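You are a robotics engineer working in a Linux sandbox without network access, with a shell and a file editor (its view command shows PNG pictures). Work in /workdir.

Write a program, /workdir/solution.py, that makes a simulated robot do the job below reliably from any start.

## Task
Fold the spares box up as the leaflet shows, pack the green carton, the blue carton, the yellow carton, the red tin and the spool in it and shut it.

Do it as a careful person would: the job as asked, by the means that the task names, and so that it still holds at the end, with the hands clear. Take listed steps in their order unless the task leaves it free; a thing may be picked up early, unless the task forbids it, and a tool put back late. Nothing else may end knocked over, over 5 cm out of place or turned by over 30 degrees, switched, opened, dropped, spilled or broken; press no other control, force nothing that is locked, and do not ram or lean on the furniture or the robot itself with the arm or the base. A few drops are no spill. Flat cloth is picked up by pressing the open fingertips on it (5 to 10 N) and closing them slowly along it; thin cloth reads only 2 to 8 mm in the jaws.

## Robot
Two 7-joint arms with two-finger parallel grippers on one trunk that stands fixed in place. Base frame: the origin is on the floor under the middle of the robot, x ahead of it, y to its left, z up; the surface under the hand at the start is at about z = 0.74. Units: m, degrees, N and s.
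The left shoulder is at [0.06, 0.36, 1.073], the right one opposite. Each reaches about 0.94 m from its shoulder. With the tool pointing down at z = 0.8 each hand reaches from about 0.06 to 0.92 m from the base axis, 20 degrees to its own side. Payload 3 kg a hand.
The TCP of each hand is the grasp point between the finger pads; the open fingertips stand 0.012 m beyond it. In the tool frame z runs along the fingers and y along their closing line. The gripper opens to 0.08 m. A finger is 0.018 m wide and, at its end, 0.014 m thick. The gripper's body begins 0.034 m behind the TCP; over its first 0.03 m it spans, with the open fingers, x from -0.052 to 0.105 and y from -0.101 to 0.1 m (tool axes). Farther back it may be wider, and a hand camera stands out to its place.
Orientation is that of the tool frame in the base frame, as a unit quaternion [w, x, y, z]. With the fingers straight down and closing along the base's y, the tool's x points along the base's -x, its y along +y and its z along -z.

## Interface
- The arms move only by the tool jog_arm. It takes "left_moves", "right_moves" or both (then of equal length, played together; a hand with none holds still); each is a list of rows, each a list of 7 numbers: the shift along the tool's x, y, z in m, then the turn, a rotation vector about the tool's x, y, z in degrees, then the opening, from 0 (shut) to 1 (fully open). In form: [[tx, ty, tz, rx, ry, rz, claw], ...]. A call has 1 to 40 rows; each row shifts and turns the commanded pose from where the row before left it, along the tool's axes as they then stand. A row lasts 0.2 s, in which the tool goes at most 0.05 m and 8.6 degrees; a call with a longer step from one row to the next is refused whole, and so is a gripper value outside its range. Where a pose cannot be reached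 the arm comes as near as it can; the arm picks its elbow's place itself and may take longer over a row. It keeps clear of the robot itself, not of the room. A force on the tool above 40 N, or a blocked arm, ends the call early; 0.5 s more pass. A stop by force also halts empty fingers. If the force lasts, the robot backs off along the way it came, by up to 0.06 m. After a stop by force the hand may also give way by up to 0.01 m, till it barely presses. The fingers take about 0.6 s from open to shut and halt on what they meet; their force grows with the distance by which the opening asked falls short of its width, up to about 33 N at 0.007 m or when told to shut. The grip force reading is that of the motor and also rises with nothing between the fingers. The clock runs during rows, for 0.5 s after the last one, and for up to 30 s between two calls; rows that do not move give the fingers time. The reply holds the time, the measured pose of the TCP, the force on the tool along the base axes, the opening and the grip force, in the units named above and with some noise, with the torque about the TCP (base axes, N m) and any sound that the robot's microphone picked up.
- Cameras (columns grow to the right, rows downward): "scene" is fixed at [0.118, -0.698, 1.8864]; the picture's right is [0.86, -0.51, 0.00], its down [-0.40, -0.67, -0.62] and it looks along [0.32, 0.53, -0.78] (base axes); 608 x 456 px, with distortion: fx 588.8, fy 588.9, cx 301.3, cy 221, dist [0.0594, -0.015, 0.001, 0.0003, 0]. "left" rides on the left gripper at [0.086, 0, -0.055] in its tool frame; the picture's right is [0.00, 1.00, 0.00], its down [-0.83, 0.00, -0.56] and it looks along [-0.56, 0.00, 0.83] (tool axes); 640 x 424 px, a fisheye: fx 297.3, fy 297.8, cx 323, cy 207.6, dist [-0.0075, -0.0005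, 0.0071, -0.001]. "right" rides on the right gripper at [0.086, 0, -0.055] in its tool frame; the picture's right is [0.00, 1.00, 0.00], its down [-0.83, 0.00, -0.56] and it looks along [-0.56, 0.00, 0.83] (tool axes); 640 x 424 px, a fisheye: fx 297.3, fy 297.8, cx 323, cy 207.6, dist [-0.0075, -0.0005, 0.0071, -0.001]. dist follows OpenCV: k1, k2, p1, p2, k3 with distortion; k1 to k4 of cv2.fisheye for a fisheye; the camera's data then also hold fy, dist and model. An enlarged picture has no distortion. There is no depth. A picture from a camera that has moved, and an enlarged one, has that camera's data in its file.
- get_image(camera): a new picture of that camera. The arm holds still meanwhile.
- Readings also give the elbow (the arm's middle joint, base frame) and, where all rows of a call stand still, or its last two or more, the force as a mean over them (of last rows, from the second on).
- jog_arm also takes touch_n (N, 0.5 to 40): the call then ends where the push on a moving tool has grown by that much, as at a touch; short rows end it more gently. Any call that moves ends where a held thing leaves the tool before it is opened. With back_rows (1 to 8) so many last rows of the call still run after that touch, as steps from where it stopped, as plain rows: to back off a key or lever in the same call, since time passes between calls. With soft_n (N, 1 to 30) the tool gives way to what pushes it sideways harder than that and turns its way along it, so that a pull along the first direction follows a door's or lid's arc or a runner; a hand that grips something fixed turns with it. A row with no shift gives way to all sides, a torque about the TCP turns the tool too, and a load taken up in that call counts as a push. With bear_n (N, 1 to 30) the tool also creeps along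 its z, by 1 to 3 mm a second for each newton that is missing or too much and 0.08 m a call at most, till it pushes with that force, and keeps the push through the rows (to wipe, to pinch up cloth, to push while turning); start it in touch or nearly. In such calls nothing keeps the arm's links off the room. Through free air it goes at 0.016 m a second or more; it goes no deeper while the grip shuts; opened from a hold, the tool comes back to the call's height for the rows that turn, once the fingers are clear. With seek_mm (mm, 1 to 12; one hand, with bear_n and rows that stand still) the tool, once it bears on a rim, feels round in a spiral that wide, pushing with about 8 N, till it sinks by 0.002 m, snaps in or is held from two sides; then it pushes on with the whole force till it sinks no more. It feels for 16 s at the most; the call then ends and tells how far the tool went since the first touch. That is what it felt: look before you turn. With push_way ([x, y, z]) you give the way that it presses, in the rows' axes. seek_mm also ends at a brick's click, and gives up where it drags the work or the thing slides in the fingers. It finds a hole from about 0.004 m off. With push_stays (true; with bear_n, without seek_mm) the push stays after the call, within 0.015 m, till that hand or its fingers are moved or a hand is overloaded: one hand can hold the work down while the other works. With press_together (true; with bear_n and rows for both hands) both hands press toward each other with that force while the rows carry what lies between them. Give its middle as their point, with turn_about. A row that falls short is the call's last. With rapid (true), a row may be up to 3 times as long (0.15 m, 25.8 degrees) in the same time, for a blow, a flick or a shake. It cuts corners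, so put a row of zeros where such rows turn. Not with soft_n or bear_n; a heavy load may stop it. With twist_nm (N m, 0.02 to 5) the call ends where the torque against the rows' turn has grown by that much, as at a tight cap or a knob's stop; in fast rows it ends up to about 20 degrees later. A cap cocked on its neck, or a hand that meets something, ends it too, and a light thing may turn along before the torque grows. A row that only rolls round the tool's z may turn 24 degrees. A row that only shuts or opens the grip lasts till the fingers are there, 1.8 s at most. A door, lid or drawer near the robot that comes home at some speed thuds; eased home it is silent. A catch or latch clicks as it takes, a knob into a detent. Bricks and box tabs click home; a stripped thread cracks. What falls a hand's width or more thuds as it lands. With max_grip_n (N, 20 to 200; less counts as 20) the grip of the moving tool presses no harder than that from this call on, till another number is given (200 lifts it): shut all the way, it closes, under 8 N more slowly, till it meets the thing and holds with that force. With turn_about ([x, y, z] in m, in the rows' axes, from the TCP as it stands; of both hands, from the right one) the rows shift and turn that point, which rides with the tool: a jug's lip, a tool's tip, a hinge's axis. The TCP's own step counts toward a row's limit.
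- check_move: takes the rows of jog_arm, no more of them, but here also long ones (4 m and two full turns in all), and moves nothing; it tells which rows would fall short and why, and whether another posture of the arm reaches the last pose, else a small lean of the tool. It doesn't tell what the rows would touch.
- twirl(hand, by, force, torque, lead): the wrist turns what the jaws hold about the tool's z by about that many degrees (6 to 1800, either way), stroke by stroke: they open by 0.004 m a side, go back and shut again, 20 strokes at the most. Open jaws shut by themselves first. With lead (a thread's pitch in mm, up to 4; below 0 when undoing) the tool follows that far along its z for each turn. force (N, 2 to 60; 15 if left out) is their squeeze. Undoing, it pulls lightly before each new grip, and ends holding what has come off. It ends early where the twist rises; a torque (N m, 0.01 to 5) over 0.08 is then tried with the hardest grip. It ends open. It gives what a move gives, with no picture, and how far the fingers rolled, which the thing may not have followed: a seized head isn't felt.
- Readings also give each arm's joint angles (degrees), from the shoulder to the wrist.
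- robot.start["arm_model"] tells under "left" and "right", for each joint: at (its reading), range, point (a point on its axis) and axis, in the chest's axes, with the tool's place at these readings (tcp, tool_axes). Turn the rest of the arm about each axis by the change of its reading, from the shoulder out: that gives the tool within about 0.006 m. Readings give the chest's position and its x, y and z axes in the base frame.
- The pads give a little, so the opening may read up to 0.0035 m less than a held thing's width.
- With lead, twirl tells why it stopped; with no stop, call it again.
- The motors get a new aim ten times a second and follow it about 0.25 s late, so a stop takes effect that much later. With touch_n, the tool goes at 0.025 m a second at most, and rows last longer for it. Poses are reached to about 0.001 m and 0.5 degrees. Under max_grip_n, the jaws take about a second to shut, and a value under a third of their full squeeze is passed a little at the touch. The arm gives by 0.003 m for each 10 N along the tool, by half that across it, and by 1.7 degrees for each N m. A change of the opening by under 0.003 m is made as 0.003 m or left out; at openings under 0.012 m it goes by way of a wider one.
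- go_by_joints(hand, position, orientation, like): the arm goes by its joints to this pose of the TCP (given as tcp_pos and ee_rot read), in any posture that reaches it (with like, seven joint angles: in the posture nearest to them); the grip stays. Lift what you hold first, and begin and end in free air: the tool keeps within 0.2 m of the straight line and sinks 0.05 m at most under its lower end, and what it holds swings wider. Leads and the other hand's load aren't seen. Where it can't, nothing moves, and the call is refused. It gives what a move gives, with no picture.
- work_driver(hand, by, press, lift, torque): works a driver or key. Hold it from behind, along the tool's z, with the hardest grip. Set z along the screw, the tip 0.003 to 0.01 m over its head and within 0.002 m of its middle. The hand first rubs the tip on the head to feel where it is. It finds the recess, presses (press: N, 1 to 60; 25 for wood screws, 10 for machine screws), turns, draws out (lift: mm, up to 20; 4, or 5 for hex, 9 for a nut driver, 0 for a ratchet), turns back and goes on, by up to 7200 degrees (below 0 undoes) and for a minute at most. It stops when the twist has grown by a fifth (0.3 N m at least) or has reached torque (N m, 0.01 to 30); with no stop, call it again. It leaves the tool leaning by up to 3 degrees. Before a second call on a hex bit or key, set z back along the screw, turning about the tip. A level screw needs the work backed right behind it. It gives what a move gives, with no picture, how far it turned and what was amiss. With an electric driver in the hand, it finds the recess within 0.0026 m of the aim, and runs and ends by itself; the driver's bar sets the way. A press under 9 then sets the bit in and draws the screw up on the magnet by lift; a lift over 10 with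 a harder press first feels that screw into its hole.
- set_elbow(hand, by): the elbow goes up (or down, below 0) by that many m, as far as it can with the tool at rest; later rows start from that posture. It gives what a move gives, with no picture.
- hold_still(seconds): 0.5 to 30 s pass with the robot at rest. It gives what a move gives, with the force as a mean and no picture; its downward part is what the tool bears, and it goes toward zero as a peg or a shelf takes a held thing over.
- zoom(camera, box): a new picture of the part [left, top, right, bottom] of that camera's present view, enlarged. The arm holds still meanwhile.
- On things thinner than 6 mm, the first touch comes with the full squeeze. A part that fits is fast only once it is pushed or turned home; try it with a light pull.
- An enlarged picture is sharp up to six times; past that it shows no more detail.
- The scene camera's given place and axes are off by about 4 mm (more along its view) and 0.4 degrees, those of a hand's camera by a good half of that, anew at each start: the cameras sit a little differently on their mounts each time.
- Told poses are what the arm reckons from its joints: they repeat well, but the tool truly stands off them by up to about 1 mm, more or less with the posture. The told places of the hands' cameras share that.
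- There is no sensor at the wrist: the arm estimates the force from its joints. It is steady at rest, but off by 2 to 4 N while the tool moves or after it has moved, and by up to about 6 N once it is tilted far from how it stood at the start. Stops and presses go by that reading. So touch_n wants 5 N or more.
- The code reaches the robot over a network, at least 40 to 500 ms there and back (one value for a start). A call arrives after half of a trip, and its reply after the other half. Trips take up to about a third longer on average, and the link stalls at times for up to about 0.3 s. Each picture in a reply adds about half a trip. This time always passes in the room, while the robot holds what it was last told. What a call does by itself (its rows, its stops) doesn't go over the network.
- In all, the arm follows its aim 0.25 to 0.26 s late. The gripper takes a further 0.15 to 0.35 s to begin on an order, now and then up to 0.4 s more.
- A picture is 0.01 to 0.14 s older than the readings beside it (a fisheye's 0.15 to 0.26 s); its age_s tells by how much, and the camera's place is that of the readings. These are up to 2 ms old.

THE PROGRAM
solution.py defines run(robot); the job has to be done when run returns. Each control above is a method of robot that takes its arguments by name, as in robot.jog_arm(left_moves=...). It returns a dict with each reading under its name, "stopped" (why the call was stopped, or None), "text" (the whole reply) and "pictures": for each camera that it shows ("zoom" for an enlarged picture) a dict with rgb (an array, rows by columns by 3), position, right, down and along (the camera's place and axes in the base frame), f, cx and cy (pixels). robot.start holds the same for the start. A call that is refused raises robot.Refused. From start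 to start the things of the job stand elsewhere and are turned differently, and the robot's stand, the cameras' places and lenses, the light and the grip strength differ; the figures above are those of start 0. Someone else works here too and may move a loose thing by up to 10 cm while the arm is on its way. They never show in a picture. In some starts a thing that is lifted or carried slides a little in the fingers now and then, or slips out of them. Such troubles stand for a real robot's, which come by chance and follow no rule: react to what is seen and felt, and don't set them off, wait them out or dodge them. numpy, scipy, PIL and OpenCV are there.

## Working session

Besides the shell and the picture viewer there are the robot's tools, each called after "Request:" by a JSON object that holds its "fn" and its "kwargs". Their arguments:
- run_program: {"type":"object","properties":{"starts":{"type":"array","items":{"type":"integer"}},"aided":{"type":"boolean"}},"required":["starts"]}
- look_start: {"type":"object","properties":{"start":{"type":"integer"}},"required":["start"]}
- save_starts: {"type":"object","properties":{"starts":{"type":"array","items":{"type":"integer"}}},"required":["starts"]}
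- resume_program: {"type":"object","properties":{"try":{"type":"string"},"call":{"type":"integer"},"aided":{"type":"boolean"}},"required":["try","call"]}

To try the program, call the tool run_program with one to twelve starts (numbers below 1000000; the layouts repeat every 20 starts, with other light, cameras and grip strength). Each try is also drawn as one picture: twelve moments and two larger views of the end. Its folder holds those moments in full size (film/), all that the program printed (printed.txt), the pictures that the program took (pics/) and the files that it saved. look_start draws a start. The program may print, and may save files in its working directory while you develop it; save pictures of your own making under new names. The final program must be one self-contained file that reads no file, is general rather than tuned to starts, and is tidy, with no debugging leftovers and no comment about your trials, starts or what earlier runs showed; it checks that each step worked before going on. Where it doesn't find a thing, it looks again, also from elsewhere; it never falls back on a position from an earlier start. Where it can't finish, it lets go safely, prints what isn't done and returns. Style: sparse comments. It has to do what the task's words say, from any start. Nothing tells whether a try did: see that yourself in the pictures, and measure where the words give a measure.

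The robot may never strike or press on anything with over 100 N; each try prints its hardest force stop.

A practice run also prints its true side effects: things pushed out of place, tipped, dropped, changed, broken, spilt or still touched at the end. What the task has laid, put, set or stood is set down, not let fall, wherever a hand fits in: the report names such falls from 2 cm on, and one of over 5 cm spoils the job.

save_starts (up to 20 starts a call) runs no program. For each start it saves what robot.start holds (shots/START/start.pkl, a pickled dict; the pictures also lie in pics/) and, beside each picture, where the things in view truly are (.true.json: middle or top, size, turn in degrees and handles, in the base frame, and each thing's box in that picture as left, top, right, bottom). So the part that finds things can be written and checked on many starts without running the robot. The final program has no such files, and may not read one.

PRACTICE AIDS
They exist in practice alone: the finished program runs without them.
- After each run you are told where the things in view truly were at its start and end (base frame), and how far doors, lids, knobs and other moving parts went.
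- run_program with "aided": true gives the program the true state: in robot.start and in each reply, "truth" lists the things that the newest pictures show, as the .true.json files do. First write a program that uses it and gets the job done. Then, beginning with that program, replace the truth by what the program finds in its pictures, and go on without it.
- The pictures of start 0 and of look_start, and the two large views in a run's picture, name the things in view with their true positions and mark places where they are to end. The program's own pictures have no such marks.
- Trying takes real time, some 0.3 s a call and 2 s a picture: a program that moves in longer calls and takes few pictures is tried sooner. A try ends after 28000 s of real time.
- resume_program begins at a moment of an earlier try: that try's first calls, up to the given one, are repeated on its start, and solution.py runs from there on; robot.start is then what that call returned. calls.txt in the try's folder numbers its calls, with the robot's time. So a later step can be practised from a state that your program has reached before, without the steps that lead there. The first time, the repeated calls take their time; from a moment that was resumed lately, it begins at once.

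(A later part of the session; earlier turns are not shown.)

```bash
cd /workdir; cat src/a_base.py src/b_model.py
```

```text
"""Folds a mailer box from its flat blank, packs five things in it and shuts it.

Lengths are in mm with z measured from the table, angles are in degrees. A hand's
pose is (x, y, z, heading, lean, gap): the fingers point down, the camera stands out
toward the heading, and the wrist leans the same way.
"""
from contextlib import suppress

import cv2
import numpy as np
from scipy import ndimage, optimize
from scipy.spatial.transform import Rotation

BASE = np.array([0., 0., -740.])
SHOULDER = {'left': np.array([60., 360., 333.]), 'right': np.array([60., -360., 333.])}
HANDS = tuple(SHOULDER)
OPEN = 80.


class Trouble(Exception):
    """A step did not go as meant; the hands withdraw and look again."""


class Slip(Trouble):
    """What the fingers held has left them."""


def vec(*values):
    return np.array(values, float)


def sin(angle):
    return np.sin(np.radians(angle))


def cos(angle):
    return np.cos(np.radians(angle))


def unit(angle):
    return np.stack([cos(angle), sin(angle)], -1)


def bearing(v):
    return np.degrees(np.arctan2(v[..., 1], v[..., 0]))


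def wrap(angle, period=360):
    return (angle + period / 2) % period - period / 2


def spin(axis, angle):
    return cv2.Rodrigues(np.radians(angle) * np.asarray(axis, float))[0]


def attitude(heading, lean):
    c, s, cl, sl = cos(heading), sin(heading), cos(lean), sin(lean)
    return np.array([[c * cl, s, -c * sl], [s * cl, -c, -s * sl], [-sl, 0, -cl]])


def hand_pose(point, heading, lean=0, gap=OPEN, corner=0):
    """The pose that puts the fingertips' end, taken `corner` toward the camera, at point."""
    return vec(*(point - attitude(heading, lean) @ vec(corner, 0, 12)), heading, lean, gap)


def wrist_turn(hand, pose):
    """How far the wrist is turned from the middle of its range, which ends at 164 either way."""
    return wrap(pose[3] - bearing(pose[:2] - SHOULDER[hand][:2]) - (135 if hand == 'left' else 225))


class Arms:
    """Moves the hands by poses and keeps track of what they were last told."""

    def __init__(self, robot):
        self.robot = robot
        self.reply = robot.start
        self.aim, self.pose, self.pressing, self.clicks = {}, {}, (None, 0), 0
        for hand in HANDS:
            self.pose[hand] = vec(0, 0, 0, 0, 0, min(OPEN, self.gap(hand)))
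            self.sync(hand)

    def position(self, hand):
        return np.array(self.reply[hand + '_tcp_pos']) * 1000 + BASE

    def rotation(self, hand):
        w, x, y, z = self.reply[hand + '_ee_rot']
        return Rotation.from_quat([x, y, z, w]).as_matrix()

    def gap(self, hand):
        return self.reply[hand + '_finger_gap'] * 1000

    def force(self, hand):
        return np.array(self.reply.get(hand + '_mean force', self.reply[hand + '_contact_force']))

    def sync(self, hand):
        p, R = self.aim[hand] = self.position(hand), self.rotation(hand)
        heading = bearing(R[:, 0])
        lean = np.degrees(np.arcsin(-R[:2, 2] @ unit(heading)))
        self.pose[hand] = vec(*p, heading, lean, self.pose[hand][5])

    def row(self, hand, pose):
        p, R = self.aim[hand]
        q, Q = self.aim[hand] = pose[:3], attitude(*pose[3:5])
        self.pose[hand] = pose
        turn = np.degrees(Rotation.from_matrix(R.T @ Q).as_rotvec())
        return [*map(float, R.T @ (q - p) / 1000), *map(float, turn), float(pose[5] / OPEN)]

    def jog(self, rows, **options):
        """Plays the rows; tells whether an awaited touch ended them."""
        for i in range(0, len(next(iter(rows.values()))), 40):
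            try:
                self.reply = self.robot.jog_arm(**{h + '_moves': r[i:i + 40] for h, r in rows.items()}, **options)
                stopped, text = self.reply['stopped'], self.reply['text']
            except self.robot.Refused as refusal:
                stopped, text, options = str(refusal), '', {}
            self.clicks += sum(line.count('click') for line in text.splitlines() if line.startswith('heard'))
            if stopped or 'out of reach' in text:
                for hand in HANDS:
                    self.sync(hand)
                if stopped and 'touch_n' in options and 'held thing' not in stopped:
                    return True
                raise (Slip if 'held thing' in (stopped or '') else Trouble)(stopped or 'a pose was out of reach')
        return False

    def follow(self, paths, step=40, turn=7, wait=0, unwind=False, **options):
        """Leads the hands in step through paths of equal length."""
        rows = {hand: [] for hand in paths}
        for goals in zip(*paths.values()):
            legs = {}
            for hand, goal in zip(paths, goals):
                start = vec(*self.pose[hand][:5], goal[5])
                leg = goal - start
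                turned = (wrist_turn(hand, goal) - wrist_turn(hand, start)) * unwind
                leg[3] = turned + wrap(leg[3] - turned)
                legs[hand] = start, leg
            need = max(max(np.linalg.norm(d[:3]) / step, np.hypot(*d[3:5]) / turn) for _, d in legs.values())
            count = max(1, int(np.ceil(need - 1e-6)))
            for hand, (start, leg) in legs.items():
                rows[hand] += [self.row(hand, start + leg * (i + 1) / count) for i in range(count)]
        for hand in rows:
            rows[hand] += [[0.] * 6 + [float(self.pose[hand][5] / OPEN)]] * wait
        return self.jog(rows, **options)

    def go(self, hand, *poses, **options):
        return self.follow({hand: poses}, **options)

    def cross(self, goals, height=0, wait=0):
        """Up, across with the wrists turning the way they can, and down."""
        paths = {}
        for hand, goal in goals.items():
            up, over = self.pose[hand].copy(), goal.copy()
            up[2] = over[2] = max(height, up[2], over[2])
            paths[hand] = [up, over, goal]
        self.follow(paths, wait=wait, unwind=True)

    def park(self, hand):
        self.cross({hand: vec(420, 1.2 * SHOULDER[hand][1], 270, self.pose[hand][3], 0, self.pose[hand][5])})

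    def untwist(self, hand, limit):
        """Gives an arm whose shoulder has wound up its plain posture back; tells whether it had to."""
        if abs(self.reply[hand + '_joint angles'][2]) < limit:
            return False
        self.park(hand)
        reply = self.reply
        with suppress(self.robot.Refused):
            self.reply = self.robot.go_by_joints(
                hand=hand, position=reply[hand + '_tcp_pos'], orientation=reply[hand + '_ee_rot'],
                like=[0, -35, 0, 155, 0, 55, reply[hand + '_joint angles'][6]])
        self.sync(hand)
        return True

    def fly(self, goals, height=0, wait=0):
        """Takes the hands to these poses, with the shoulders unwound."""
        self.cross(goals, height, wait)
        if any([self.untwist(hand, 72) for hand in goals]):
            self.cross(goals, height, wait)

    def shifted(self, hand, dz=0, gap=None):
        pose = self.pose[hand] + vec(0, 0, dz, 0, 0, 0)
        if gap is not None:
            pose[5] = gap
        return pose

    def grip(self, hand, gap, wait=2, **options):
        self.go(hand, self.shifted(hand, gap=gap), wait=wait, **options)

    def press(self, hand, force):
        """Bears straight down; the push stays until the hand is moved."""
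        self.pressing = hand, force
        way = self.aim[hand][1].T @ vec(0, 0, -1)
        self.jog({hand: [[0.] * 6 + [float(self.pose[hand][5] / OPEN)]] * 5},
                 bear_n=force, push_stays=True, push_way=list(map(float, way)))
        self.sync(hand)

    def release(self, hand, up=30):
        """Takes a push off slowly, and learns where the free hand is aimed."""
        for _ in range(3):
            try:
                self.go(hand, self.shifted(hand, up), step=4, wait=2)
                return self.sync(hand)
            except Trouble:
                up = min(up, 12)
        raise Trouble('a hand could not be lifted')


class Frame:
    """The box's axes: x toward the side nearer the robot, y toward the lid."""

    def __init__(self, place, mirror):
        self.place, self.mirror = np.array(place, float), mirror
        self.origin = vec(*place[:2], 0)
        self.axes = spin((0, 0, 1), place[2]) * vec(mirror, 1, 1)

    def world(self, points):
        return self.origin + np.asarray(points, float) @ self.axes.T

    def local(self, points):
        return (points - self.origin) @ self.axes

    def heading(self, heading):
        return self.place[2] + (heading if self.mirror > 0 else 180 - heading)

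    def pose(self, point, heading, lean=0, gap=OPEN, corner=0):
        return hand_pose(self.world(point), self.heading(heading), lean, gap, corner)


CARD = 3.
SIDE_X, WALL_Y, WING_X, LID_Y, FLAP_Y, EAR_Y = 91.5, 69., 86.5, 112., 240., 65.7


def blank_panels():
    """name: (parent, a point of the hinge, the way out from the hinge, outline when flat)"""
    def both(*half):
        return list(half) + [(-x, y) for x, y in half[::-1]]

    panels = {
        'floor': (None, None, None, both((SIDE_X, -WALL_Y), (SIDE_X, WALL_Y))),
        'front': ('floor', (0, -WALL_Y), (0, -1), both((92, -112), (92, -WALL_Y))),
        'top': ('front', (0, -112), (0, -1), both((88, -119), (88, -112))),
        'inner': ('top', (0, -119), (0, -1),
                  both((33, -159.3), (35, -162.2), (65, -162.2), (67, -159.3), (85.2, -159.3), (88, -119))),
        'back': ('floor', (0, WALL_Y), (0, 1), both((91, WALL_Y), (91, LID_Y))),
        'lid': ('back', (0, LID_Y), (0, 1), both((WING_X, LID_Y), (WING_X, FLAP_Y))),
        'flap': ('lid', (0, FLAP_Y), (0, 1), both((81.5, FLAP_Y), (70, 274)))}
    for name, s in (('near', 1), ('far', -1)):
        for part, parent, hinge, way, outline in (
                ('side', 'floor', (SIDE_X, 0), (1, 0), [(SIDE_X, -EAR_Y), (133.3, -EAR_Y), (133.3, EAR_Y), (SIDE_X, EAR_Y)]),
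                ('front ear', name + ' side', (0, -EAR_Y), (0, -1),
                 [(93.5, -121.3), (121.5, -121.3), (131.5, -102), (131.5, -EAR_Y), (93.5, -EAR_Y)]),
                ('back ear', name + ' side', (0, EAR_Y), (0, 1),
                 [(93.5, EAR_Y), (131.5, EAR_Y), (131.5, 96), (121.5, 116.5), (93.5, 116.5)]),
                ('wing', 'lid', (WING_X, 0), (1, 0),
                 [(WING_X, 119), (102, 126), (114, 140), (120.8, 157), (120.8, 219.5), (WING_X, 232.5)])):
            flip = vec(s, 1)
            panels[f'{name} {part}'] = (parent, hinge * flip, way * flip, (outline * flip)[::s])
    return {name: (p, h, w, np.array(o, float)) for name, (p, h, w, o) in panels.items()}


PANELS = blank_panels()
SLOTS = [((s * 32, -62.75), (s * 68, -62.75)) for s in (1, -1)]


def panel_frames(folds):
    """For each panel the turn and shift that take it from the flat blank into the box's axes."""
    frames = {}
    for name, (parent, hinge, way, _) in PANELS.items():
        if parent is None:
            frames[name] = np.eye(3), np.zeros(3)
            continue
        R, t = frames[parent]
        turn, pivot = spin((way[1], -way[0], 0), folds.get(name, 0)), vec(*hinge, CARD / 2)
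        frames[name] = R @ turn, t + R @ (pivot - turn @ pivot)
    return frames


def lifted(points, z):
    points = np.asarray(points, float)
    return np.concatenate([points, np.broadcast_to(z, points.shape[:-1])[..., None]], -1)


def panel_chart():
    """The flat blank at 1 mm a cell, each cell holding its panel's number."""
    chart = np.full((600, 300), NOTHING, np.int16)
    for i, (*_, outline) in enumerate(PANELS.values()):
        cv2.fillPoly(chart, [np.round((outline + (150, 300)) * 8).astype(np.int32)], i, shift=3)
    return chart


def panel_at(points):
    x, y = (np.clip(np.round(points[..., i] + half), 0, 2 * half - 1).astype(int) for i, half in enumerate((150, 300)))
    return CHART[y, x]


def box_marks():
    """Short stretches of the panels' borders and the slots: panel, what lies beyond, middle and way out."""
    lines = [(0, vec(*a), vec(*b)) for a, b in SLOTS]
    for i, (*_, outline) in enumerate(PANELS.values()):
        lines += [(i, a, b) for a, b in zip(outline, np.roll(outline, -1, 0))]
    marks = []
    for panel, a, b in lines:
        length = np.linalg.norm(b - a)
        count = int(round(length / 7))
        marks += [(panel, a + (i + 0.5) / count * (b - a), vec(b[1] - a[1], a[0] - b[0]) / length) for i in range(count)]
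    panel, middle, out = map(np.array, zip(*marks))
    beyond = panel_at(middle + 1.2 * out)
    beyond[(PARENTS[beyond] != panel) & (PARENTS[panel] != beyond) & (beyond != panel)] = NOTHING
    return panel, beyond, lifted(middle, CARD / 2), lifted(out, 0)


def family(*names):
    """These panels and all that hang on them."""
    names = list(names)
    for name, (parent, *_) in PANELS.items():
        if parent in names and name not in names:
            names.append(name)
    return names


NAMES, NOTHING = list(PANELS), -1
PARENTS = np.array([NAMES.index(parent) if parent else NOTHING for parent, *_ in PANELS.values()])
CHART = panel_chart()
MARKS = box_marks()


def hidden(points, eye, frames):
    """Which of the points a panel hides from the eye (all in the box's axes)."""
    blocked = np.zeros(len(points), bool)
    for i, (R, t) in enumerate(frames.values()):
        p, e = (points - t) @ R, (eye - t) @ R
        share = (CARD / 2 - p[:, 2]) / (e[2] - p[:, 2] + 1e-9)
        blocked |= (share > 0.008) & (share < 1) & (panel_at(p + share[:, None] * (e - p)) == i)
    return blocked
```

```bash
cd /workdir; cat src/m_job.py src/k_packer.py src/z_dev.py
```

```text
LID_UP = (-90, 70, 240)


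class Job(Packer):
    seated = False

    def step(self, what, stance, panel, done, act, tries=4):
        """Looks, acts and looks again until the step is seen to be done."""
        for attempt in range(tries + 1):
            try:
                self.look(stance, panel if attempt else None)
                if done():
                    return
                if attempt < tries:
                    act()
            except Trouble as trouble:
                print(f'{what}: {trouble}')
                self.withdraw()
        raise Trouble(f'could not {what}')

    def withdraw(self):
        for hand in sorted(HANDS, key=lambda hand: hand == self.arms.pressing[0]):
            with suppress(Trouble):
                self.arms.release(hand, 25)
                self.arms.go(hand, self.arms.shifted(hand, 60) + (0, SHOULDER[hand][1] / 12, 0, 0, 0, 0))

    def make_room(self, *stages):
        for _ in range(3):
            goal = better_place(self.room, stages, self.box, self.folds)
            if goal is None:
                return
            try:
                self.slide(goal)
            except Trouble as trouble:
                print(f'slide the box: {trouble}')
                self.withdraw()
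            self.look(LID_UP if self.folds['back'] > 10 else (-90,))

    def fold_walls(self):
        folds = self.folds
        self.make_room('sides', 'ears', 'front')
        for name in ('near side', 'far side'):
            self.step(f'raise the {name}', (0,), name, lambda: folds[name] > 68, lambda: self.raise_side(name))
        self.make_room('ears', 'front')
        for name in EARS:
            self.step(f'turn in the {name}', (-90,), name, lambda: folds[name] > 72, lambda: self.turn_ear(name))
        self.make_room('front')
        self.step('raise the front wall', (-90,), 'front', lambda: folds['front'] > 22, self.raise_front)
        self.close_front()

    def close_front(self):
        folds = self.folds
        self.step('roll the front wall', (-90,), 'front',
                  lambda: folds['front'] > 80 and folds['top'] + folds['inner'] > 165, self.roll_front)
        self.step('seat the front wall', (-90,), 'front', lambda: self.seated, self.seat_front)
        folds.update(dict.fromkeys(WALLED, 89.5))
        self.loose = [name for name in self.loose if name not in WALLED]

    def fold_lid(self):
        folds = self.folds
        self.make_room('wings', 'lid')
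        for name in ('far wing', 'near wing'):
            self.step(f'raise the {name}', (0, 160), name, lambda: folds[name] > 35, lambda: self.raise_wing(name))
            self.step(f'crease the {name}', (0, 160), name, lambda: folds[name] > 77, lambda: self.crease_wing(name))
        self.make_room('lid')
        self.step('fold the flap', (-90, 120), 'flap', lambda: folds['flap'] > 40, self.raise_flap)
        self.step('raise the back wall', (-90, 90, 240), 'back', lambda: folds['back'] > 18, self.raise_lid)

    def pack(self, name):
        hand, other = HANDS[::-1 if is_round(name) else 1]
        for attempt in range(7):
            try:
                if attempt:
                    self.look(LID_UP)
                self.arms.untwist(hand, 45)
                self.arms.park(other)
                self.find(name, hand)
                if self.is_packed(name):
                    return
                if attempt < 6 and (attempt or not self.is_inside(name, 60)):
                    self.stow(name, hand)
            except Trouble as trouble:
                print(f'pack the {name}: {trouble}')
                self.withdraw()
        raise Trouble(f'could not pack the {name}')

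    def fill(self):
        for name in 2 * list(ACROSS):  # the second round sees that each is still in its place
            self.pack(name)

    def shut(self):
        def attempt():
            self.make_room('lid')
            self.shut_lid()

        self.step('shut the lid', LID_UP, 'back', lambda: self.folds['back'] + self.folds['lid'] > 174, attempt)

    def work(self):
        self.fold_walls()
        self.fold_lid()
        self.fill()
        self.shut()


ACROSS = {'blue carton': 38, 'yellow carton': -42, 'red tin': 39, 'spool': -42, 'green carton': -4}
GRIP_Z, OVER_WALLS = 23., 78.


def grip_width(name, size):
    return size[1] if name == 'green carton' else size[0]


def spare_room(pose, points):
    """How far the points keep from the fingers and from the body, camera and wrist above them."""
    local, half = (points - pose[:3]) @ attitude(*pose[3:5]), pose[5] / 2
    local[:, 1] = abs(local[:, 1])
    parts = (((-9, half, -34), (9, half + 14, 12)), ((-9, half, -34), (9, half + 25, -12)),
             ((-20, 0, -300), (20, 103, -34)), ((-52, 0, -300), (112, 30, -44)))
    return min(np.maximum(low - local, local - high).max(1).min() for low, high in parts)


class Packer(Folder):
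    """The hand work on the things."""

    def slot(self, name):
        """Cartons and round things make two rows, with the long carton between them."""
        row = self.box.mirror * (-1 if is_round(name) else 1)
        depth = self.things[name][1][1]
        return vec(ACROSS[name], 2.5 + row * (2 if name == 'green carton' else 52.5 - depth / 2), 0)

    def lid_top(self):
        return box_rim(self.folds)[:, 2].max()

    def grasp(self, name, hand):
        """The grasp that leaves the hand most room."""
        (x, y, yaw), size = self.things[name]
        rings = [place[:2] + unit(np.arange(0, 360, 30)) * 22 for place in self.others(name)]
        points = np.vstack([self.box.world(box_rim(self.folds)), lifted(np.vstack(rings), 28)])
        easy = vec(x, y, 0, self.box.heading(90 if hand == self.hand(LID) else -90))

        def cost(pose):
            hull = pose[:3] + HAND_HULL @ attitude(*pose[3:5]).T
            room = min(spare_room(pose, points), self.room.clearance(hull[hull[:, 2] > 40]).min(), 15)
            turn = wrist_turn(hand, pose)
            return 0.02 * abs(turn - wrist_turn(hand, easy)) - room + max(abs(turn) - 135, 0)

        headings = np.arange(0, 360, 15) if is_round(name) else yaw + vec(0, 180) + 90 * (name != 'green carton')
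        return min((vec(x, y, GRIP_Z, heading, 0, min(OPEN, grip_width(name, size) + spare))
                    for heading in headings for spare in (26, 12)), key=cost)

    def find(self, name, hand):
        """Looks closely at a thing; where it is gone, looks round from higher up."""
        for attempt in range(6):
            place, pose = self.things[name][0], self.grasp(name, hand)
            by_lid = np.linalg.norm(self.box.local(vec(*place[:2], 0)) - (0, 150, 0)) < 230
            hover = vec(*place[:2] - 35 * unit(pose[3]), max(120, (self.lid_top() + 20) * by_lid), pose[3], 0, OPEN)
            self.arms.fly({hand: hover}, self.lid_top() + 35, wait=2)
            score, found, size = spot(self.snap(hand), name, square(place, 130, 2), self.table[hand], self.others(name))
            if score > 0.3:
                self.things[name] = found, size
                if np.linalg.norm(found[:2] - place[:2]) < 30:
                    return
                continue
            hover[2] = 300
            views = self.views_from({hand: hover}) if attempt < 1 else self.overview(540, 260, 340, 10) + self.overview()
            self.search_table(views, [name])
            self.arms.park(HANDS[1 - HANDS.index(hand)])
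        raise Trouble(f'the {name} was not found')

    def holds(self, hand):
        return self.arms.gap(hand) > 15 > self.arms.pose[hand][5]

    def pick(self, name, hand):
        arms, pose = self.arms, self.grasp(name, hand)
        arms.go(hand, pose + (0, 0, arms.pose[hand][2] - GRIP_Z, 0, 0, 0), pose + (0, 0, 45, 0, 0, 0), unwind=True)
        if arms.go(hand, pose, touch_n=8):
            raise Trouble(f'the fingers met something beside the {name}')
        arms.grip(hand, 0, wait=3)
        if abs(arms.gap(hand) + 1.5 - grip_width(name, self.things[name][1])) > 5:
            arms.grip(hand, pose[5])
            raise Trouble(f'the {name} was missed')

    def way_in(self, hand, goal):
        """Low poses from the thing's place to the goal, passing beside the raised lid."""
        start = self.arms.shifted(hand, OVER_WALLS - GRIP_Z)
        x, y, _ = self.box.local(start[:3])
        if y < 90:
            return [start, goal]
        start[2] = height = self.lid_top() + (45 if x > -125 and y < 260 else -18)
        beside = [self.box.pose((-145, ahead, height - 12), 90, 0, 0) for ahead in (min(y, 270), 80)]
        over = self.box.pose((-100, self.box.local(goal[:3])[1], OVER_WALLS - 12), 90, 0, 0)
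        return [start, *(vec(*pose[:3], *goal[3:]) for pose in (*beside, over)), goal]

    def set_down(self, hand, pose, width):
        """Lowers the load till it stands, and lets go of it."""
        arms = self.arms
        arms.go(hand, vec(*pose[:2], GRIP_Z - 2.5, *pose[3:]), touch_n=6)
        if arms.position(hand)[2] > GRIP_Z + 14:
            raise Trouble('the load met something on its way down')
        arms.grip(hand, width + 4)
        arms.go(hand, arms.shifted(hand, 45), step=15)

    def stow(self, name, hand):
        arms, width = self.arms, grip_width(name, self.things[name][1])
        heading = 90 if hand == self.hand(LID) else -90

        def above_slot():
            return self.box.pose(self.slot(name) + (0, 0, OVER_WALLS - 12), heading, 0, 0)

        self.pick(name, hand)
        way = self.way_in(hand, above_slot())
        try:
            arms.go(hand, way[0], step=15)
            arms.go(hand, *way[1:], step=25, unwind=True)
            self.move_box(self.confirm(hand))
            self.set_down(hand, above_slot(), width)
        except Trouble:
            arms.go(hand, arms.pose[hand], wait=3)
            if self.holds(hand):
                arms.go(hand, arms.shifted(hand, max(0, OVER_WALLS - arms.pose[hand][2])), *way[-2::-1], step=25, unwind=True)
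                self.set_down(hand, way[0], width)
            raise
        finally:
            self.things[name] = vec(*arms.position(hand)[:2], arms.pose[hand][3] + 90 * (name != 'green carton')), self.things[name][1]

    def is_packed(self, name):
        """Until the long carton is in, the others have to leave its lane free."""
        place = self.things[name][0]
        x, y, _ = self.box.local(vec(*place[:2], 0)) - self.slot(name)
        if self.is_inside('green carton'):
            return np.hypot(x, y) < 14
        return abs(x) < 4 and abs(y) < 6 and (is_round(name) or abs(wrap(place[2] - self.box.place[2], 180)) < 8)


import pickle, sys, os, copy
TRUE = {'front': 'front wall', 'top': 'wall top', 'inner': 'inner wall', 'back': 'back wall', 'lid': 'lid', 'flap': 'lid flap'}
def true_name(n, m):
    if n in TRUE: return 'spares box ' + TRUE[n]
    side, part = n.split(' ', 1)
    return 'spares box ' + ('right ' if (side == 'near') == (m > 0) else 'left ') + ('lid wing' if part == 'wing' else part)
def abbr(n): return ''.join(w[0] for w in n.split()) if ' ' in n else n[:3]

def joints(r): return [[round(a) for a in v] for k, v in r.items() if 'joint angles' in k]

class Spy:
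    def __init__(self, robot):
        self.robot, self.start, self.calls, self.T, self.job = robot, robot.start, RESUME[1] if RESUME else 0, {}, None
        self.Refused = robot.Refused
        self.log = open('trace.txt', 'w'); self.last = {}; self.eat(robot.start)
    def eat(self, r):
        self.T.update({t['name']: t for t in r.get('truth', [])}); self.r = r
    def truth(self):
        b = self.T['spares box']; m = self.job.box.mirror
        return Frame((b['centre'][0] * 1000, b['centre'][1] * 1000, b['yaw']), m), {n: self.T.get(true_name(n, m), {}).get('now', self.job.folds[n]) for n in NAMES[1:]}
    def __getattr__(self, name):
        def call(**kw):
            r = getattr(self.robot, name)(**kw); self.calls += 1; self.eat(r)
            f, who = sys._getframe(1), []
            while f and len(who) < 2:
                if f.f_code.co_name not in ('jog', 'follow', 'go', 'snap', 'cross', 'fly', '<listcomp>', 'views_from', 'grip', '<lambda>'): who.append(f'{f.f_code.co_name}:{f.f_lineno}')
                f = f.f_back
            s = f"{self.calls} t{r.get('t', 0):.0f} {name[:3]} {'<'.join(who)}"; box = self.job and self.job.box
            if box and name == 'jog_arm':
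                for h in HANDS:
                    if h + '_moves' in kw:
                        p = np.array(r[h + '_tcp_pos']) * 1000 + BASE; F = np.array(r.get(h + '_mean force', r[h + '_contact_force']))
                        s += f" {h[0]}{np.round(box.local(p), 1).tolist()} e{np.round((p - self.job.arms.aim[h][0]) @ box.axes, 1).tolist()} F{np.round(F @ box.axes).astype(int).tolist()} g{r[h + '_finger_gap'] * 1000:.0f}"
                if self.T:
                    tb, tf = self.truth()
                    s += ' |' + ''.join(f' {abbr(n)}={a:.0f}' for n, a in tf.items() if abs(a - self.last.get(n, 0)) > 1.5)
                    self.last.update({n: a for n, a in tf.items() if abs(a - self.last.get(n, 0)) > 1.5})
                    d = box.local(tb.origin); s += f" box[{d[0]:.0f},{d[1]:.0f},{wrap(tb.place[2] - box.place[2]):.0f}]" + (f" tilt{self.T['spares box']['tilt']}" if self.T['spares box']['tilt'] else '')
            if r.get('stopped'): s += ' STOP ' + str(r['stopped'])[:150]
            for l in r['text'].split('\n'):
                if 'reach' in l or 'sound' in l.lower() or 'click' in l or 'thud' in l: s += ' // ' + l[:200]
            if 'reach' in s or name == 'go_by_joints': s += ' Q' + str(joints(r))
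            elif name == 'jog_arm' and max(abs(q[2]) for q in joints(r)) > 62: s += ' q3' + str([q[2] for q in joints(r)])
            print(s.replace(', ', ','), file=self.log, flush=True)
            return r
        return call

class Dev(Job):
    looks = []
    def note(self, *a): print('   #', *a, file=self.robot.log, flush=True)
    def snap(self, hand):
        v = Job.snap(self, hand); self.shots.append(v); return v
    def record(self, tag, was):
        a = self.arms; tb, tf = self.robot.truth() if self.robot.T and self.box else (None, None)
        self.looks.append(dict(tag=tag, call=self.robot.calls, pics=[(v.hand, v.picture) for v in self.shots[-2:]], mounts=copy.deepcopy(self.mounts),
                               hands={h: (a.position(h), a.rotation(h), a.gap(h)) for h in HANDS}, table=self.table,
                               place=tb and tb.place, folds=tf, mirror=self.box and self.box.mirror, was=was, got=(self.box.place, dict(self.folds)),
                               things=dict(self.things), T={k: v for k, v in self.robot.T.items() if 'now' not in v}))
        return tb, tf
    def look(self, stance, moved=None):
        was = self.box.place, dict(self.folds); self.shots = []
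        try: Job.look(self, stance, moved)
        finally:
            if self.shots:
                tb, tf = self.record(('look', stance, moved), was)
                msg = f'look {len(self.shots)} fit {agreement(self.shots[-2:], self.box, self.folds):.2f} ' + ' '.join(f'{abbr(n)}={a:.0f}' for n, a in self.folds.items() if abs(a - was[1][n]) > 3)
                if tb:
                    e = self.box.place - tb.place; e[2] = wrap(e[2]); bad = [f'{abbr(n)}={self.folds[n]:.0f}/{tf[n]:.0f}' for n in tf if abs(tf[n] - self.folds[n]) > 14]
                    msg += f' err {e.round(1)} {bad}'
                    if bad or abs(e).max() > 3.5: print(self.robot.calls, msg)
                self.note(msg)
        self.mark()
    def confirm(self, hand, *a):
        was = self.box.place, dict(self.folds); self.shots = []
        try:
            box = Job.confirm(self, hand, *a); self.note(f'confirm {agreement(self.shots, box, self.folds, *a[1:]):.2f}', box.local(self.box.origin).round(1)); return box
        finally: self.record(('confirm', *a), was)
    def find(self, name, hand):
        was = self.things[name]; self.shots = []
        try: Job.find(self, name, hand)
        finally:
            self.record(('find', name), was); t = self.robot.T.get(name); p = self.things[name][0]
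            msg = f"find {name} {len(self.shots)} score {spot(self.shots[-1], name, square(p, 60, 2), self.table[hand])[0] if self.shots else 0:.2f} local {self.box.local(vec(*p[:2], 0)).round()}"
            if t: msg += f" err {(p[:2] - np.array(t['centre'][:2]) * 1000).round(1)} {wrap(p[2] - t['yaw'], 180):.0f}"
            self.note(msg)
        self.mark()
    def mark(self):
        self.states[self.robot.calls] = copy.deepcopy({k: v for k, v in self.__dict__.items() if k not in ('robot', 'arms', 'states', 'room', 'box', 'shots')} | {'place': self.box.place, 'mirror': self.box.mirror, 'arms_': (self.arms.aim, self.arms.pose, self.arms.clicks)})
    def step(self, what, stance, panel, done, act, tries=4):
        count = [0]
        def act2():
            count[0] += 1; self.note(what)
            if count[0] > 1: print(self.robot.calls, 'again:', what, {abbr(n): round(self.folds[n]) for n in family(panel)})
            act()
        Job.step(self, what, stance, panel, done, act2, min(tries, TRIES))
    def slide(self, goal):
        self.note('slide', self.box.place.round(), goal.place.round()); Job.slide(self, goal)
    def withdraw(self):
        print('  at call', self.robot.calls); Job.withdraw(self)

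def run(robot):
    spy = Spy(robot); job = spy.job = Dev(spy); job.states = {}; job.shots = []
    try:
        if RESUME:
            S = pickle.load(open(f'/workdir/runs/{RESUME[0]}/looks.pkl', 'rb')); st = S['states'][RESUME[1]]
            job.room = Room.__new__(Room); job.room.__dict__.update(S['room'])
            job.box = Frame(st.pop('place'), st.pop('mirror')); job.arms.aim, job.arms.pose, job.arms.clicks = (*st.pop('arms_'), 0)[:3]; job.__dict__.update(st)
        else:
            job.survey()
        main(job); print('DONE', spy.calls)
    except Trouble as t:
        print('GAVE UP', t)
    except Exception as e:
        import traceback; print('CRASH', repr(e), [(f.name, f.lineno) for f in traceback.extract_tb(e.__traceback__)][-4:])
    finally:
        pickle.dump(dict(looks=job.looks, states=job.states, room=job.room and job.room.__dict__), open('looks.pkl', 'wb'))
```

```bash
cd /workdir; cat src/j_folder.py
```

```text
class Finger:
    """A hand working at one panel, led by its fingertips' inner corner: (outward, height, lean)."""

    def __init__(self, arms, box, hand, heading, aside=0, gap=OPEN):
        self.arms, self.box, self.hand, self.heading, self.gap = arms, box, hand, heading, gap
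        self.origin, self.out = vec(0, aside, 1), vec(*unit(heading), 0)

    def pose(self, x, z, lean=0):
        return self.box.pose(self.origin + x * self.out + (0, 0, z), self.heading, lean, self.gap, -9)

    def go(self, points, **options):
        return self.arms.go(self.hand, *(self.pose(*p) for p in points), **options)

    def push(self):
        return self.arms.force(self.hand) @ self.box.axes @ self.out

    def height(self):
        return self.arms.position(self.hand)[2] - 12 - self.table

    def feel_table(self, x):
        for _ in range(3):
            self.go([(x, 4.5)])
            if self.go([(x, -5)], step=0.8, touch_n=4):
                height = self.arms.position(self.hand)[2] - 12
                if abs(height - 1) < 2.5:
                    self.origin[2] = self.table = height
                    return self.arms.press(*self.arms.pressing)  # a hard touch takes the other hand's push off
        raise Trouble('the table was not felt where it should be')

    def preload(self, edge, force):
        """Skims the table up to a flat panel's cut edge and presses on it; tells how far in the finger is aimed."""
        self.go([(edge + 4, 2.5)], step=3, wait=1)
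        self.go([(edge + 2, SKIM + 0.5)], step=1, wait=2)
        idle, depth = self.push(), 4
        self.origin[2] -= np.clip(self.height() - SKIM - 0.5, -0.3, 1)
        self.go([(edge + 1.5, SKIM)], step=1)
        while True:
            self.go([(edge - depth, SKIM)], step=1, wait=2)
            missing = force - (self.push() - idle)
            if missing < 1.5 or depth > 10:
                return depth
            depth += min(3, missing / 1.6)

    def turn_up(self, hinge, length, start, end, leaning=((45, 110), (0, 20)), dwell=0):
        """Folds a panel from `start` to `end`; a flat one is first lifted by friction on its edge."""
        edge, depth = hinge + length, 4
        if start < 9:
            self.feel_table(edge + 9)
            depth = self.preload(edge, 14)
            self.go([(hinge - depth + length * (cos(a) - a / 400), SKIM + length * sin(a)) for a in (8, 16, 24, 32)])
            self.go([(edge + 7, 0.4 * length), (edge + 7, 4)])
            depth = min(self.preload(edge, 7), 9)

        def arc(angle):
            lean = np.interp(angle, *leaning)
            if angle < 90 - lean:
                point = length * unit(angle) + 1.5 * unit(angle - 90) - np.interp(angle, (10, 80), (6, 9)) * unit(90 - lean)
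            else:
                point = (length - np.interp(angle, (120, 170), (9, 6))) * unit(angle) + 1.5 * unit(angle - 90)
            return hinge + point[0] - np.interp(angle, (30, 80), (depth, 1)), max(1.5 + point[1], 2.2), lean

        first = max(18 if length < 60 else 9, start - 10)
        if start >= 9:
            self.go([(edge + 9, arc(first)[1])])
        self.go([arc(a) for a in (*np.arange(first, end, 9), end)], step=8 if length < 60 else 12, wait=5 * dwell)
        self.go([arc(a) for a in np.arange(end - 15, 0.45 * end - 15, -18)], step=15)
        self.go([(edge + 9, length + 30, 5)])

    def flatten(self, hinge, length, start, end):
        """Presses a raised panel over onto its neighbour, so that it will stay upright."""
        def arc(angle):
            x, z = (length - 7) * unit(angle) + 1.5 * unit(angle - 90)
            return hinge + x, 1.5 + z, np.interp(angle, (120, 165), (15, 0))

        x, z, lean = arc(start - 10)
        self.go([(x + 12, length + 20, lean), (x + 12, z, lean)])
        self.go([arc(a) for a in (*np.arange(start - 10, end, 15), end)], step=8, wait=1)
        self.go([arc(a) for a in (160, 140, 120, 100, 80, 65)] + [(hinge + 20, length + 30, 15)], step=12)


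SKIM = 1.1
WALLED = ('front', 'top', 'inner', 'near side', 'far side', 'near front ear', 'far front ear')
SLIP = (1.1, 1.1, 1.2)


class Folder(Eyes):
    """The hand work on the box."""

    def finger(self, role, *args):
        return Finger(self.arms, self.box, self.hand(role), *args)

    def hold(self, role, point, heading, lean, force, gap=OPEN, other=None):
        """Pins the box with the fingertips, while the other hand goes to watch and sees that it is still there."""
        arms, hand = self.arms, self.hand(role)

        def above(height):
            return self.box.pose(vec(*point) + (0, 0, height), heading, lean, gap, 9)

        arms.fly({hand: above(75), **({} if other is None else {self.hand(1 - role): other})})
        if arms.go(hand, above(4), touch_n=12):
            raise Trouble('the holding hand met something early')
        arms.go(hand, above(-1), step=0.8)
        arms.press(hand, force)
        if arms.force(hand)[2] < force - 7:
            raise Trouble('the holding hand found no support')
        if other is not None:
            self.confirm(self.hand(1 - role))

    def let_go(self, role):
        self.arms.release(self.hand(role), 20)
        self.arms.go(self.hand(role), self.arms.shifted(self.hand(role), 55))

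    def slide(self, goal):
        """Slides the box over the table: by its front wall once that stands, else under both hands' fingertips."""
        arms, start = self.arms, self.box
        walled = self.folds['inner'] > 60

        def at(share, height, gap=30):
            box = Frame(start.place + share * (goal.place - start.place) * (1 if walled else SLIP), start.mirror)
            if walled:
                return {self.hand(FRONT): box.pose((0, -65.5, 28 + height), 0, 0, gap)}
            return {self.hand(FRONT): box.pose((0, -135 if self.folds['front'] < 5 else -15, CARD + height), -90),
                    self.hand(LID): box.pose((0, 200, CARD + height), 90)}

        def lead(*waypoints, **options):
            return arms.follow({hand: [poses[hand] for poses in waypoints] for hand in waypoints[0]}, **options)

        if walled:
            arms.park(self.hand(LID))
        arms.fly(at(0, 75))
        if lead(at(0, 30), at(0, 4), touch_n=12):
            raise Trouble('a hand met something early')
        height, gap = (4, 6) if walled else (-5.5, OPEN)
        lead(at(0, height, gap), step=0.8, wait=4)
        self.move_box(goal)
        lead(*(at(share, height, gap) for share in np.linspace(0.1, 1, 10)), step=6 if walled else 2.5, turn=2)
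        lead(at(1, 6), step=4, wait=4)
        lead(at(1, 75))

    def raise_side(self, name):
        role = FRONT if name == 'near side' else LID
        watch = self.finger(role, 180 * role).pose(125, 150)
        self.hold(1 - role, (-50 * cos(180 * role), 0, CARD), 180 - 180 * role, 20, 26, other=watch)
        finger = self.finger(role, 180 * role)
        finger.go([(142, 50)])
        finger.turn_up(SIDE_X, 41.8, self.folds[name], 157, dwell=4)
        self.let_go(1 - role)

    def turn_ear(self, name):
        """Swings an ear in with one finger and pinches it back against its side."""
        sx, sy = (1 if 'near' in name else -1), (1 if 'back' in name else -1)
        role, arms, gap = (LID if sy > 0 else FRONT), self.arms, 44
        hand = self.hand(role)
        self.hold(1 - role, (0, -sy * 145, CARD), -sy * 90, 10, 22, other=self.box.pose((sx * 30, sy * 110, 170), sy * 90, 0, gap))

        def at(x, y, angle, lean, z=8, gap=gap):
            return self.box.pose((sx * x, sy * y, z), bearing(unit(angle) * (sx, sy)), lean, gap, -9)

        def swing(angle, off=0, z=8):
            radius, ahead = (33.25 - gap / 2, 1.5 + off) if angle <= 90 else (33.25, 1.5)
            x, y = (SIDE_X, EAR_Y) + radius * unit(angle + 90) + ahead * unit(angle)
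            return at(x + gap / 2 * (angle > 90), y, min(angle, 90), 14 - max(angle - 90, 0) / 8, z)

        arms.fly({hand: swing(0, 30, 75)})
        arms.go(hand, swing(0, 30), swing(0, 12))
        arms.go(hand, *map(swing, (*range(0, 91, 10), 100, 115, 130)), at(SIDE_X, 30, 90, 8), step=10)
        arms.go(hand, at(87, 30, 90, 8, gap=21), wait=2)
        arms.go(hand, at(SIDE_X, 30, 90, 8), wait=2)
        arms.go(hand, *map(swing, (130, 110, 90)), swing(90, 12), swing(90, 12, 75), step=15)
        arms.go(hand, at(98, 0, 90, 0, 75), at(98, 0, 90, 0, 30))
        arms.go(hand, at(70, 0, 90, 0, 30), step=6, wait=5)
        arms.go(hand, at(90, 0, 90, 0, 30), at(90, 0, 90, 0, 75), step=10)
        self.let_go(1 - role)

    def raise_front(self):
        self.hold(LID, (0, 15, CARD), 90, 8, 26, other=self.finger(FRONT, -90).pose(165, 150))
        finger = self.finger(FRONT, -90)
        finger.go([(171, 100)])
        finger.turn_up(WALL_Y, 93.2, self.folds['front'], 90, ((20, 70), (0, 25)))
        self.let_go(LID)

    def roll_front(self):
        """Rolls the wall top and the inner wall over the ears, and draws the tabs to their slots."""
        arms, hand, gap = self.arms, self.hand(FRONT), 44
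        self.hold(LID, (0, 180, CARD), 90, 15, 22, other=self.box.pose((0, -150, 170), -90, 0, gap))

        def at(y, z):
            return self.box.pose((0, y - gap / 2, z), 0, 0, gap)

        def roll(front, inner, radius=36):
            def out(angle):
                return unit(180 - angle)
            top = min(max(inner - front - 12, 0.7 * (inner - front)), 90)
            point = (-WALL_Y, 1.5) + 43 * out(front) + 7 * out(front + top) + 1.5 * out(inner - 90)
            if inner < 109:
                return at(*point + 40 * out(inner) - (40.5 - radius) * out(109) - (13.5, 0))
            if inner <= 180:
                return at(*point + radius * out(inner) - (13.5, 0))
            return at(*point + np.interp(inner, (180, 230), (radius - 13.5, 28)) * out(inner))

        front, curl = self.folds['front'], self.folds['top'] + self.folds['inner']
        if curl < 28:  # a first, steep stroke breaks the creases
            over = [at(-80, 80), at(-68, 76), at(-59, 68), at(-55, 59), at(-54, 48), at(-54, 44)]
            first = max(front - 8, 14)
            arms.fly({hand: at(-172, 130)})
            arms.go(hand, at(-172, 93 * sin(first) + 2))
            arms.go(hand, *(roll(a, a + 14, 33) for a in np.linspace(first, 77, 6)), *over[:3], step=12)
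            arms.go(hand, *over[3:], step=6)
            arms.go(hand, *over[-2::-1], at(-135, 76), step=12)
        path = [(47, 86), (55, 100), (62, 114), (69, 128), (76, 141), (80, 160), (82, 180), (83, 195), (84, 210), (85, 225)]
        if curl > 70:  # a roll that has sprung open is drawn back over the ears
            path = [(front, front + curl - 15), (60, 60 + curl), (80, 75 + curl), (100, 83 + curl), (100, 208), (90, 225)]
        arms.fly({hand: roll(*path[0])})
        arms.go(hand, *(roll(*angles) for angles in path), step=6)
        self.let_go(LID)
        self.pinch_front((35, 22, 0), (22, 22, 0), (32, 14, -10), (30, 9.5, -21))
        self.folds.update(dict.fromkeys(WALLED, 89))

    def pinch_front(self, *way_in):
        """Squeezes the inner wall upright, then guides it lightly while the hand's heel drives the tabs into their slots."""
        arms, hand = self.arms, self.hand(FRONT)

        def move(gap, z, lean=-21, step=5):
            with suppress(Slip):
                arms.go(hand, self.box.pose((-9, -65.5, z), 0, lean, gap, -9), step=step, wait=4)

        for pose in way_in:
            move(*pose)
        arms.clicks = 0
        for _ in range(3):
            for gap in (16, 0, 7.5):
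                move(gap, 9.5)
            move(7.5, -2, step=0.8)
            if arms.clicks:
                break
        move(20, 8)
        move(OPEN, 10)
        move(OPEN, 80, 0, 30)

    def seat_front(self):
        """Presses the wall top level; tabs that have not clicked home yet are led to their slots first."""
        arms, hand = self.arms, self.hand(FRONT)
        arms.fly({hand: self.box.pose((0, -65.5, 80), 0, 0, 40), self.hand(LID): self.box.pose((0, 170, 200), 90)})
        self.confirm(self.hand(LID), 4)
        if not arms.clicks:
            self.pinch_front((40, 9.5))
        arms.go(hand, self.box.pose((0, -65, 80), -90))
        if arms.go(hand, self.box.pose((0, -65, 53), -90), touch_n=12):
            raise Trouble('the front wall stands too high')
        arms.go(hand, self.box.pose((0, -65, 36), -90), step=0.8, wait=2)
        self.seated = arms.clicks > 0 and arms.force(hand)[2] > 12
        self.let_go(FRONT)

    def wing_finger(self, name, hold_x):
        role = FRONT if name == 'near wing' else LID
        watch = self.finger(role, 180 * role, 188, 28).pose(125, 150)
        self.hold(1 - role, (-hold_x * cos(180 * role), 188, CARD), 180 - 180 * role, 20, 26, 28, watch)
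        return role, self.finger(role, 180 * role, 188, 28)

    def raise_wing(self, name):
        role, finger = self.wing_finger(name, 50)
        finger.go([(130, 45)])
        finger.turn_up(WING_X, 34.3, self.folds[name], 126)
        self.let_go(1 - role)

    def crease_wing(self, name):
        other = 'near wing' if name == 'far wing' else 'far wing'
        role, finger = self.wing_finger(name, 82 if self.folds[other] < 10 else 66)
        finger.flatten(WING_X, 34.3, self.folds[name], 170)
        self.let_go(1 - role)

    def raise_flap(self):
        """Folds the flap only part way: sprung against the front wall it keeps the lid shut."""
        self.hold(FRONT, (0, 150, CARD), -90, 25, 26, other=self.finger(LID, 90).pose(280, 140, 12))
        finger = self.finger(LID, 90)
        finger.go([(283, 45)])
        finger.turn_up(FLAP_Y, 34, self.folds['flap'], 117, ((45, 110), (0, 25)))
        self.let_go(FRONT)

    def raise_lid(self):
        self.hold(FRONT, (0, -35, CARD), -90, 18, 24, other=self.finger(LID, 90).pose(280, 190))
        finger, flap = self.finger(LID, 90), self.folds['flap']
        if self.folds['back'] + self.folds['lid'] < 11:  # lifted by its flap, the lid stays high enough to get under
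            lift = [(*(WALL_Y, 1.5) + 43 * unit(a) + 128 * unit(a + b) + 10 * unit(a + b + flap + c) + 1.5 * unit(a + b + flap + c - 90), 15)
                    for a, b, c in ((0, 0, -10), (0, 0, 10), (4, 3, 17), (10, 6, 20), (17, 11, 23), (24, 15, 23), (31, 21, 23))]
            finger.go([(285, 45, 15), (285, 10, 15)])
            finger.go(lift + lift[-2:2:-1], step=15)
        finger.go([(280, 50, 22), (275, 10, 22)], wait=2)
        arc = [(*(WALL_Y, 1.5) + (171 - np.interp(a, (10, 40, 90), (3, 9, 16))) * unit(a)
                + np.interp(a, (6, 20, 68), (8, 12, 2)) * unit(a - 90), 22)
               for a in (6, 10, 14, 18, 22, 26, 32, 38, 44, 50, 58, 66, 74, 82, 90, 96, 102)]
        finger.go(arc[:-3], step=20)
        with suppress(Trouble):  # the other arm may be in the way of the last stretch
            finger.go(arc[-3:], step=20, wait=5)
        finger.go([(100, 160, 22), (160, 135, 22), (220, 105, 22), (265, 105, 22), (265, 190, 10)], step=25)
        self.let_go(FRONT)

    def lid_point(self, back, lid):
        """Where a finger pushes the lid from behind."""
        radius = np.interp(back + lid, (50, 94, 108, 150), (122, 112, 104, 62))
        clear = 1.5 + np.interp(back + lid, (20, 68), (12, 0))
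        return (*(WALL_Y, 0.5) + 43 * unit(back) + radius * unit(back + lid) + clear * unit(back + lid - 90), 22)

    def shut_lid(self):
        """Swings the lid over and tucks it in; the pushing finger leaves the way it came, in case the lid follows."""
        arms, pusher = self.arms, self.finger(LID, 90)
        self.hold(FRONT, (0, -66, 46), -90, 45, 24, other=pusher.pose(250, 200))
        back, lid = self.folds['back'], self.folds['lid']
        totals = np.linspace(back + lid - 6, 135, 9)
        backs = np.minimum(back + 0.85 * (totals - back - lid), 89)
        arc = list(map(self.lid_point, backs, totals - backs))
        x, z, lean = arc[0]
        pusher.go([(x + 45, 190, lean), (x + 45, z, lean)])
        try:
            pusher.go(arc, step=15)
            self.tuck_flap()
        finally:
            _, y, z = self.box.local(arms.position(pusher.hand))
            pusher.go([point for point in arc[::-1] if point[0] > y or point[1] > z] + [(x + 45, 170, lean)], step=12)

    def tuck_flap(self):
        """Leads the flap behind the front wall and presses the lid home."""
        arms, pusher, guide = self.arms, self.finger(LID, 90), self.finger(FRONT, -90)
        arms.release(guide.hand, 20)
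        guide.go([(100, 65, 45), (120, 110, 20)])
        pusher.go([self.lid_point(89, 56), self.lid_point(89, 66)], step=8)
        self.folds.update(back=89, lid=65)
        self.move_box(self.confirm(guide.hand, 14, ('front', 'top')))
        guide = self.finger(FRONT, -90)
        guide.go([(105, 68, 8), (92, 68, 8)])
        guide.go([(70, 57, 8), (57.5, 49, 8)], step=4, wait=1)
        arms.go(pusher.hand, arms.shifted(pusher.hand, -22), step=3, wait=1)
        guide.go([(63, 49, 8)], step=0.7)
        guide.go([(90, 54, 8), (170, 120, 8)])
        arms.go(pusher.hand, arms.shifted(pusher.hand, -3), step=3, wait=1)
        arms.go(pusher.hand, arms.shifted(pusher.hand, 20), step=3)
        self.folds.update(back=88, lid=93, flap=87)
```

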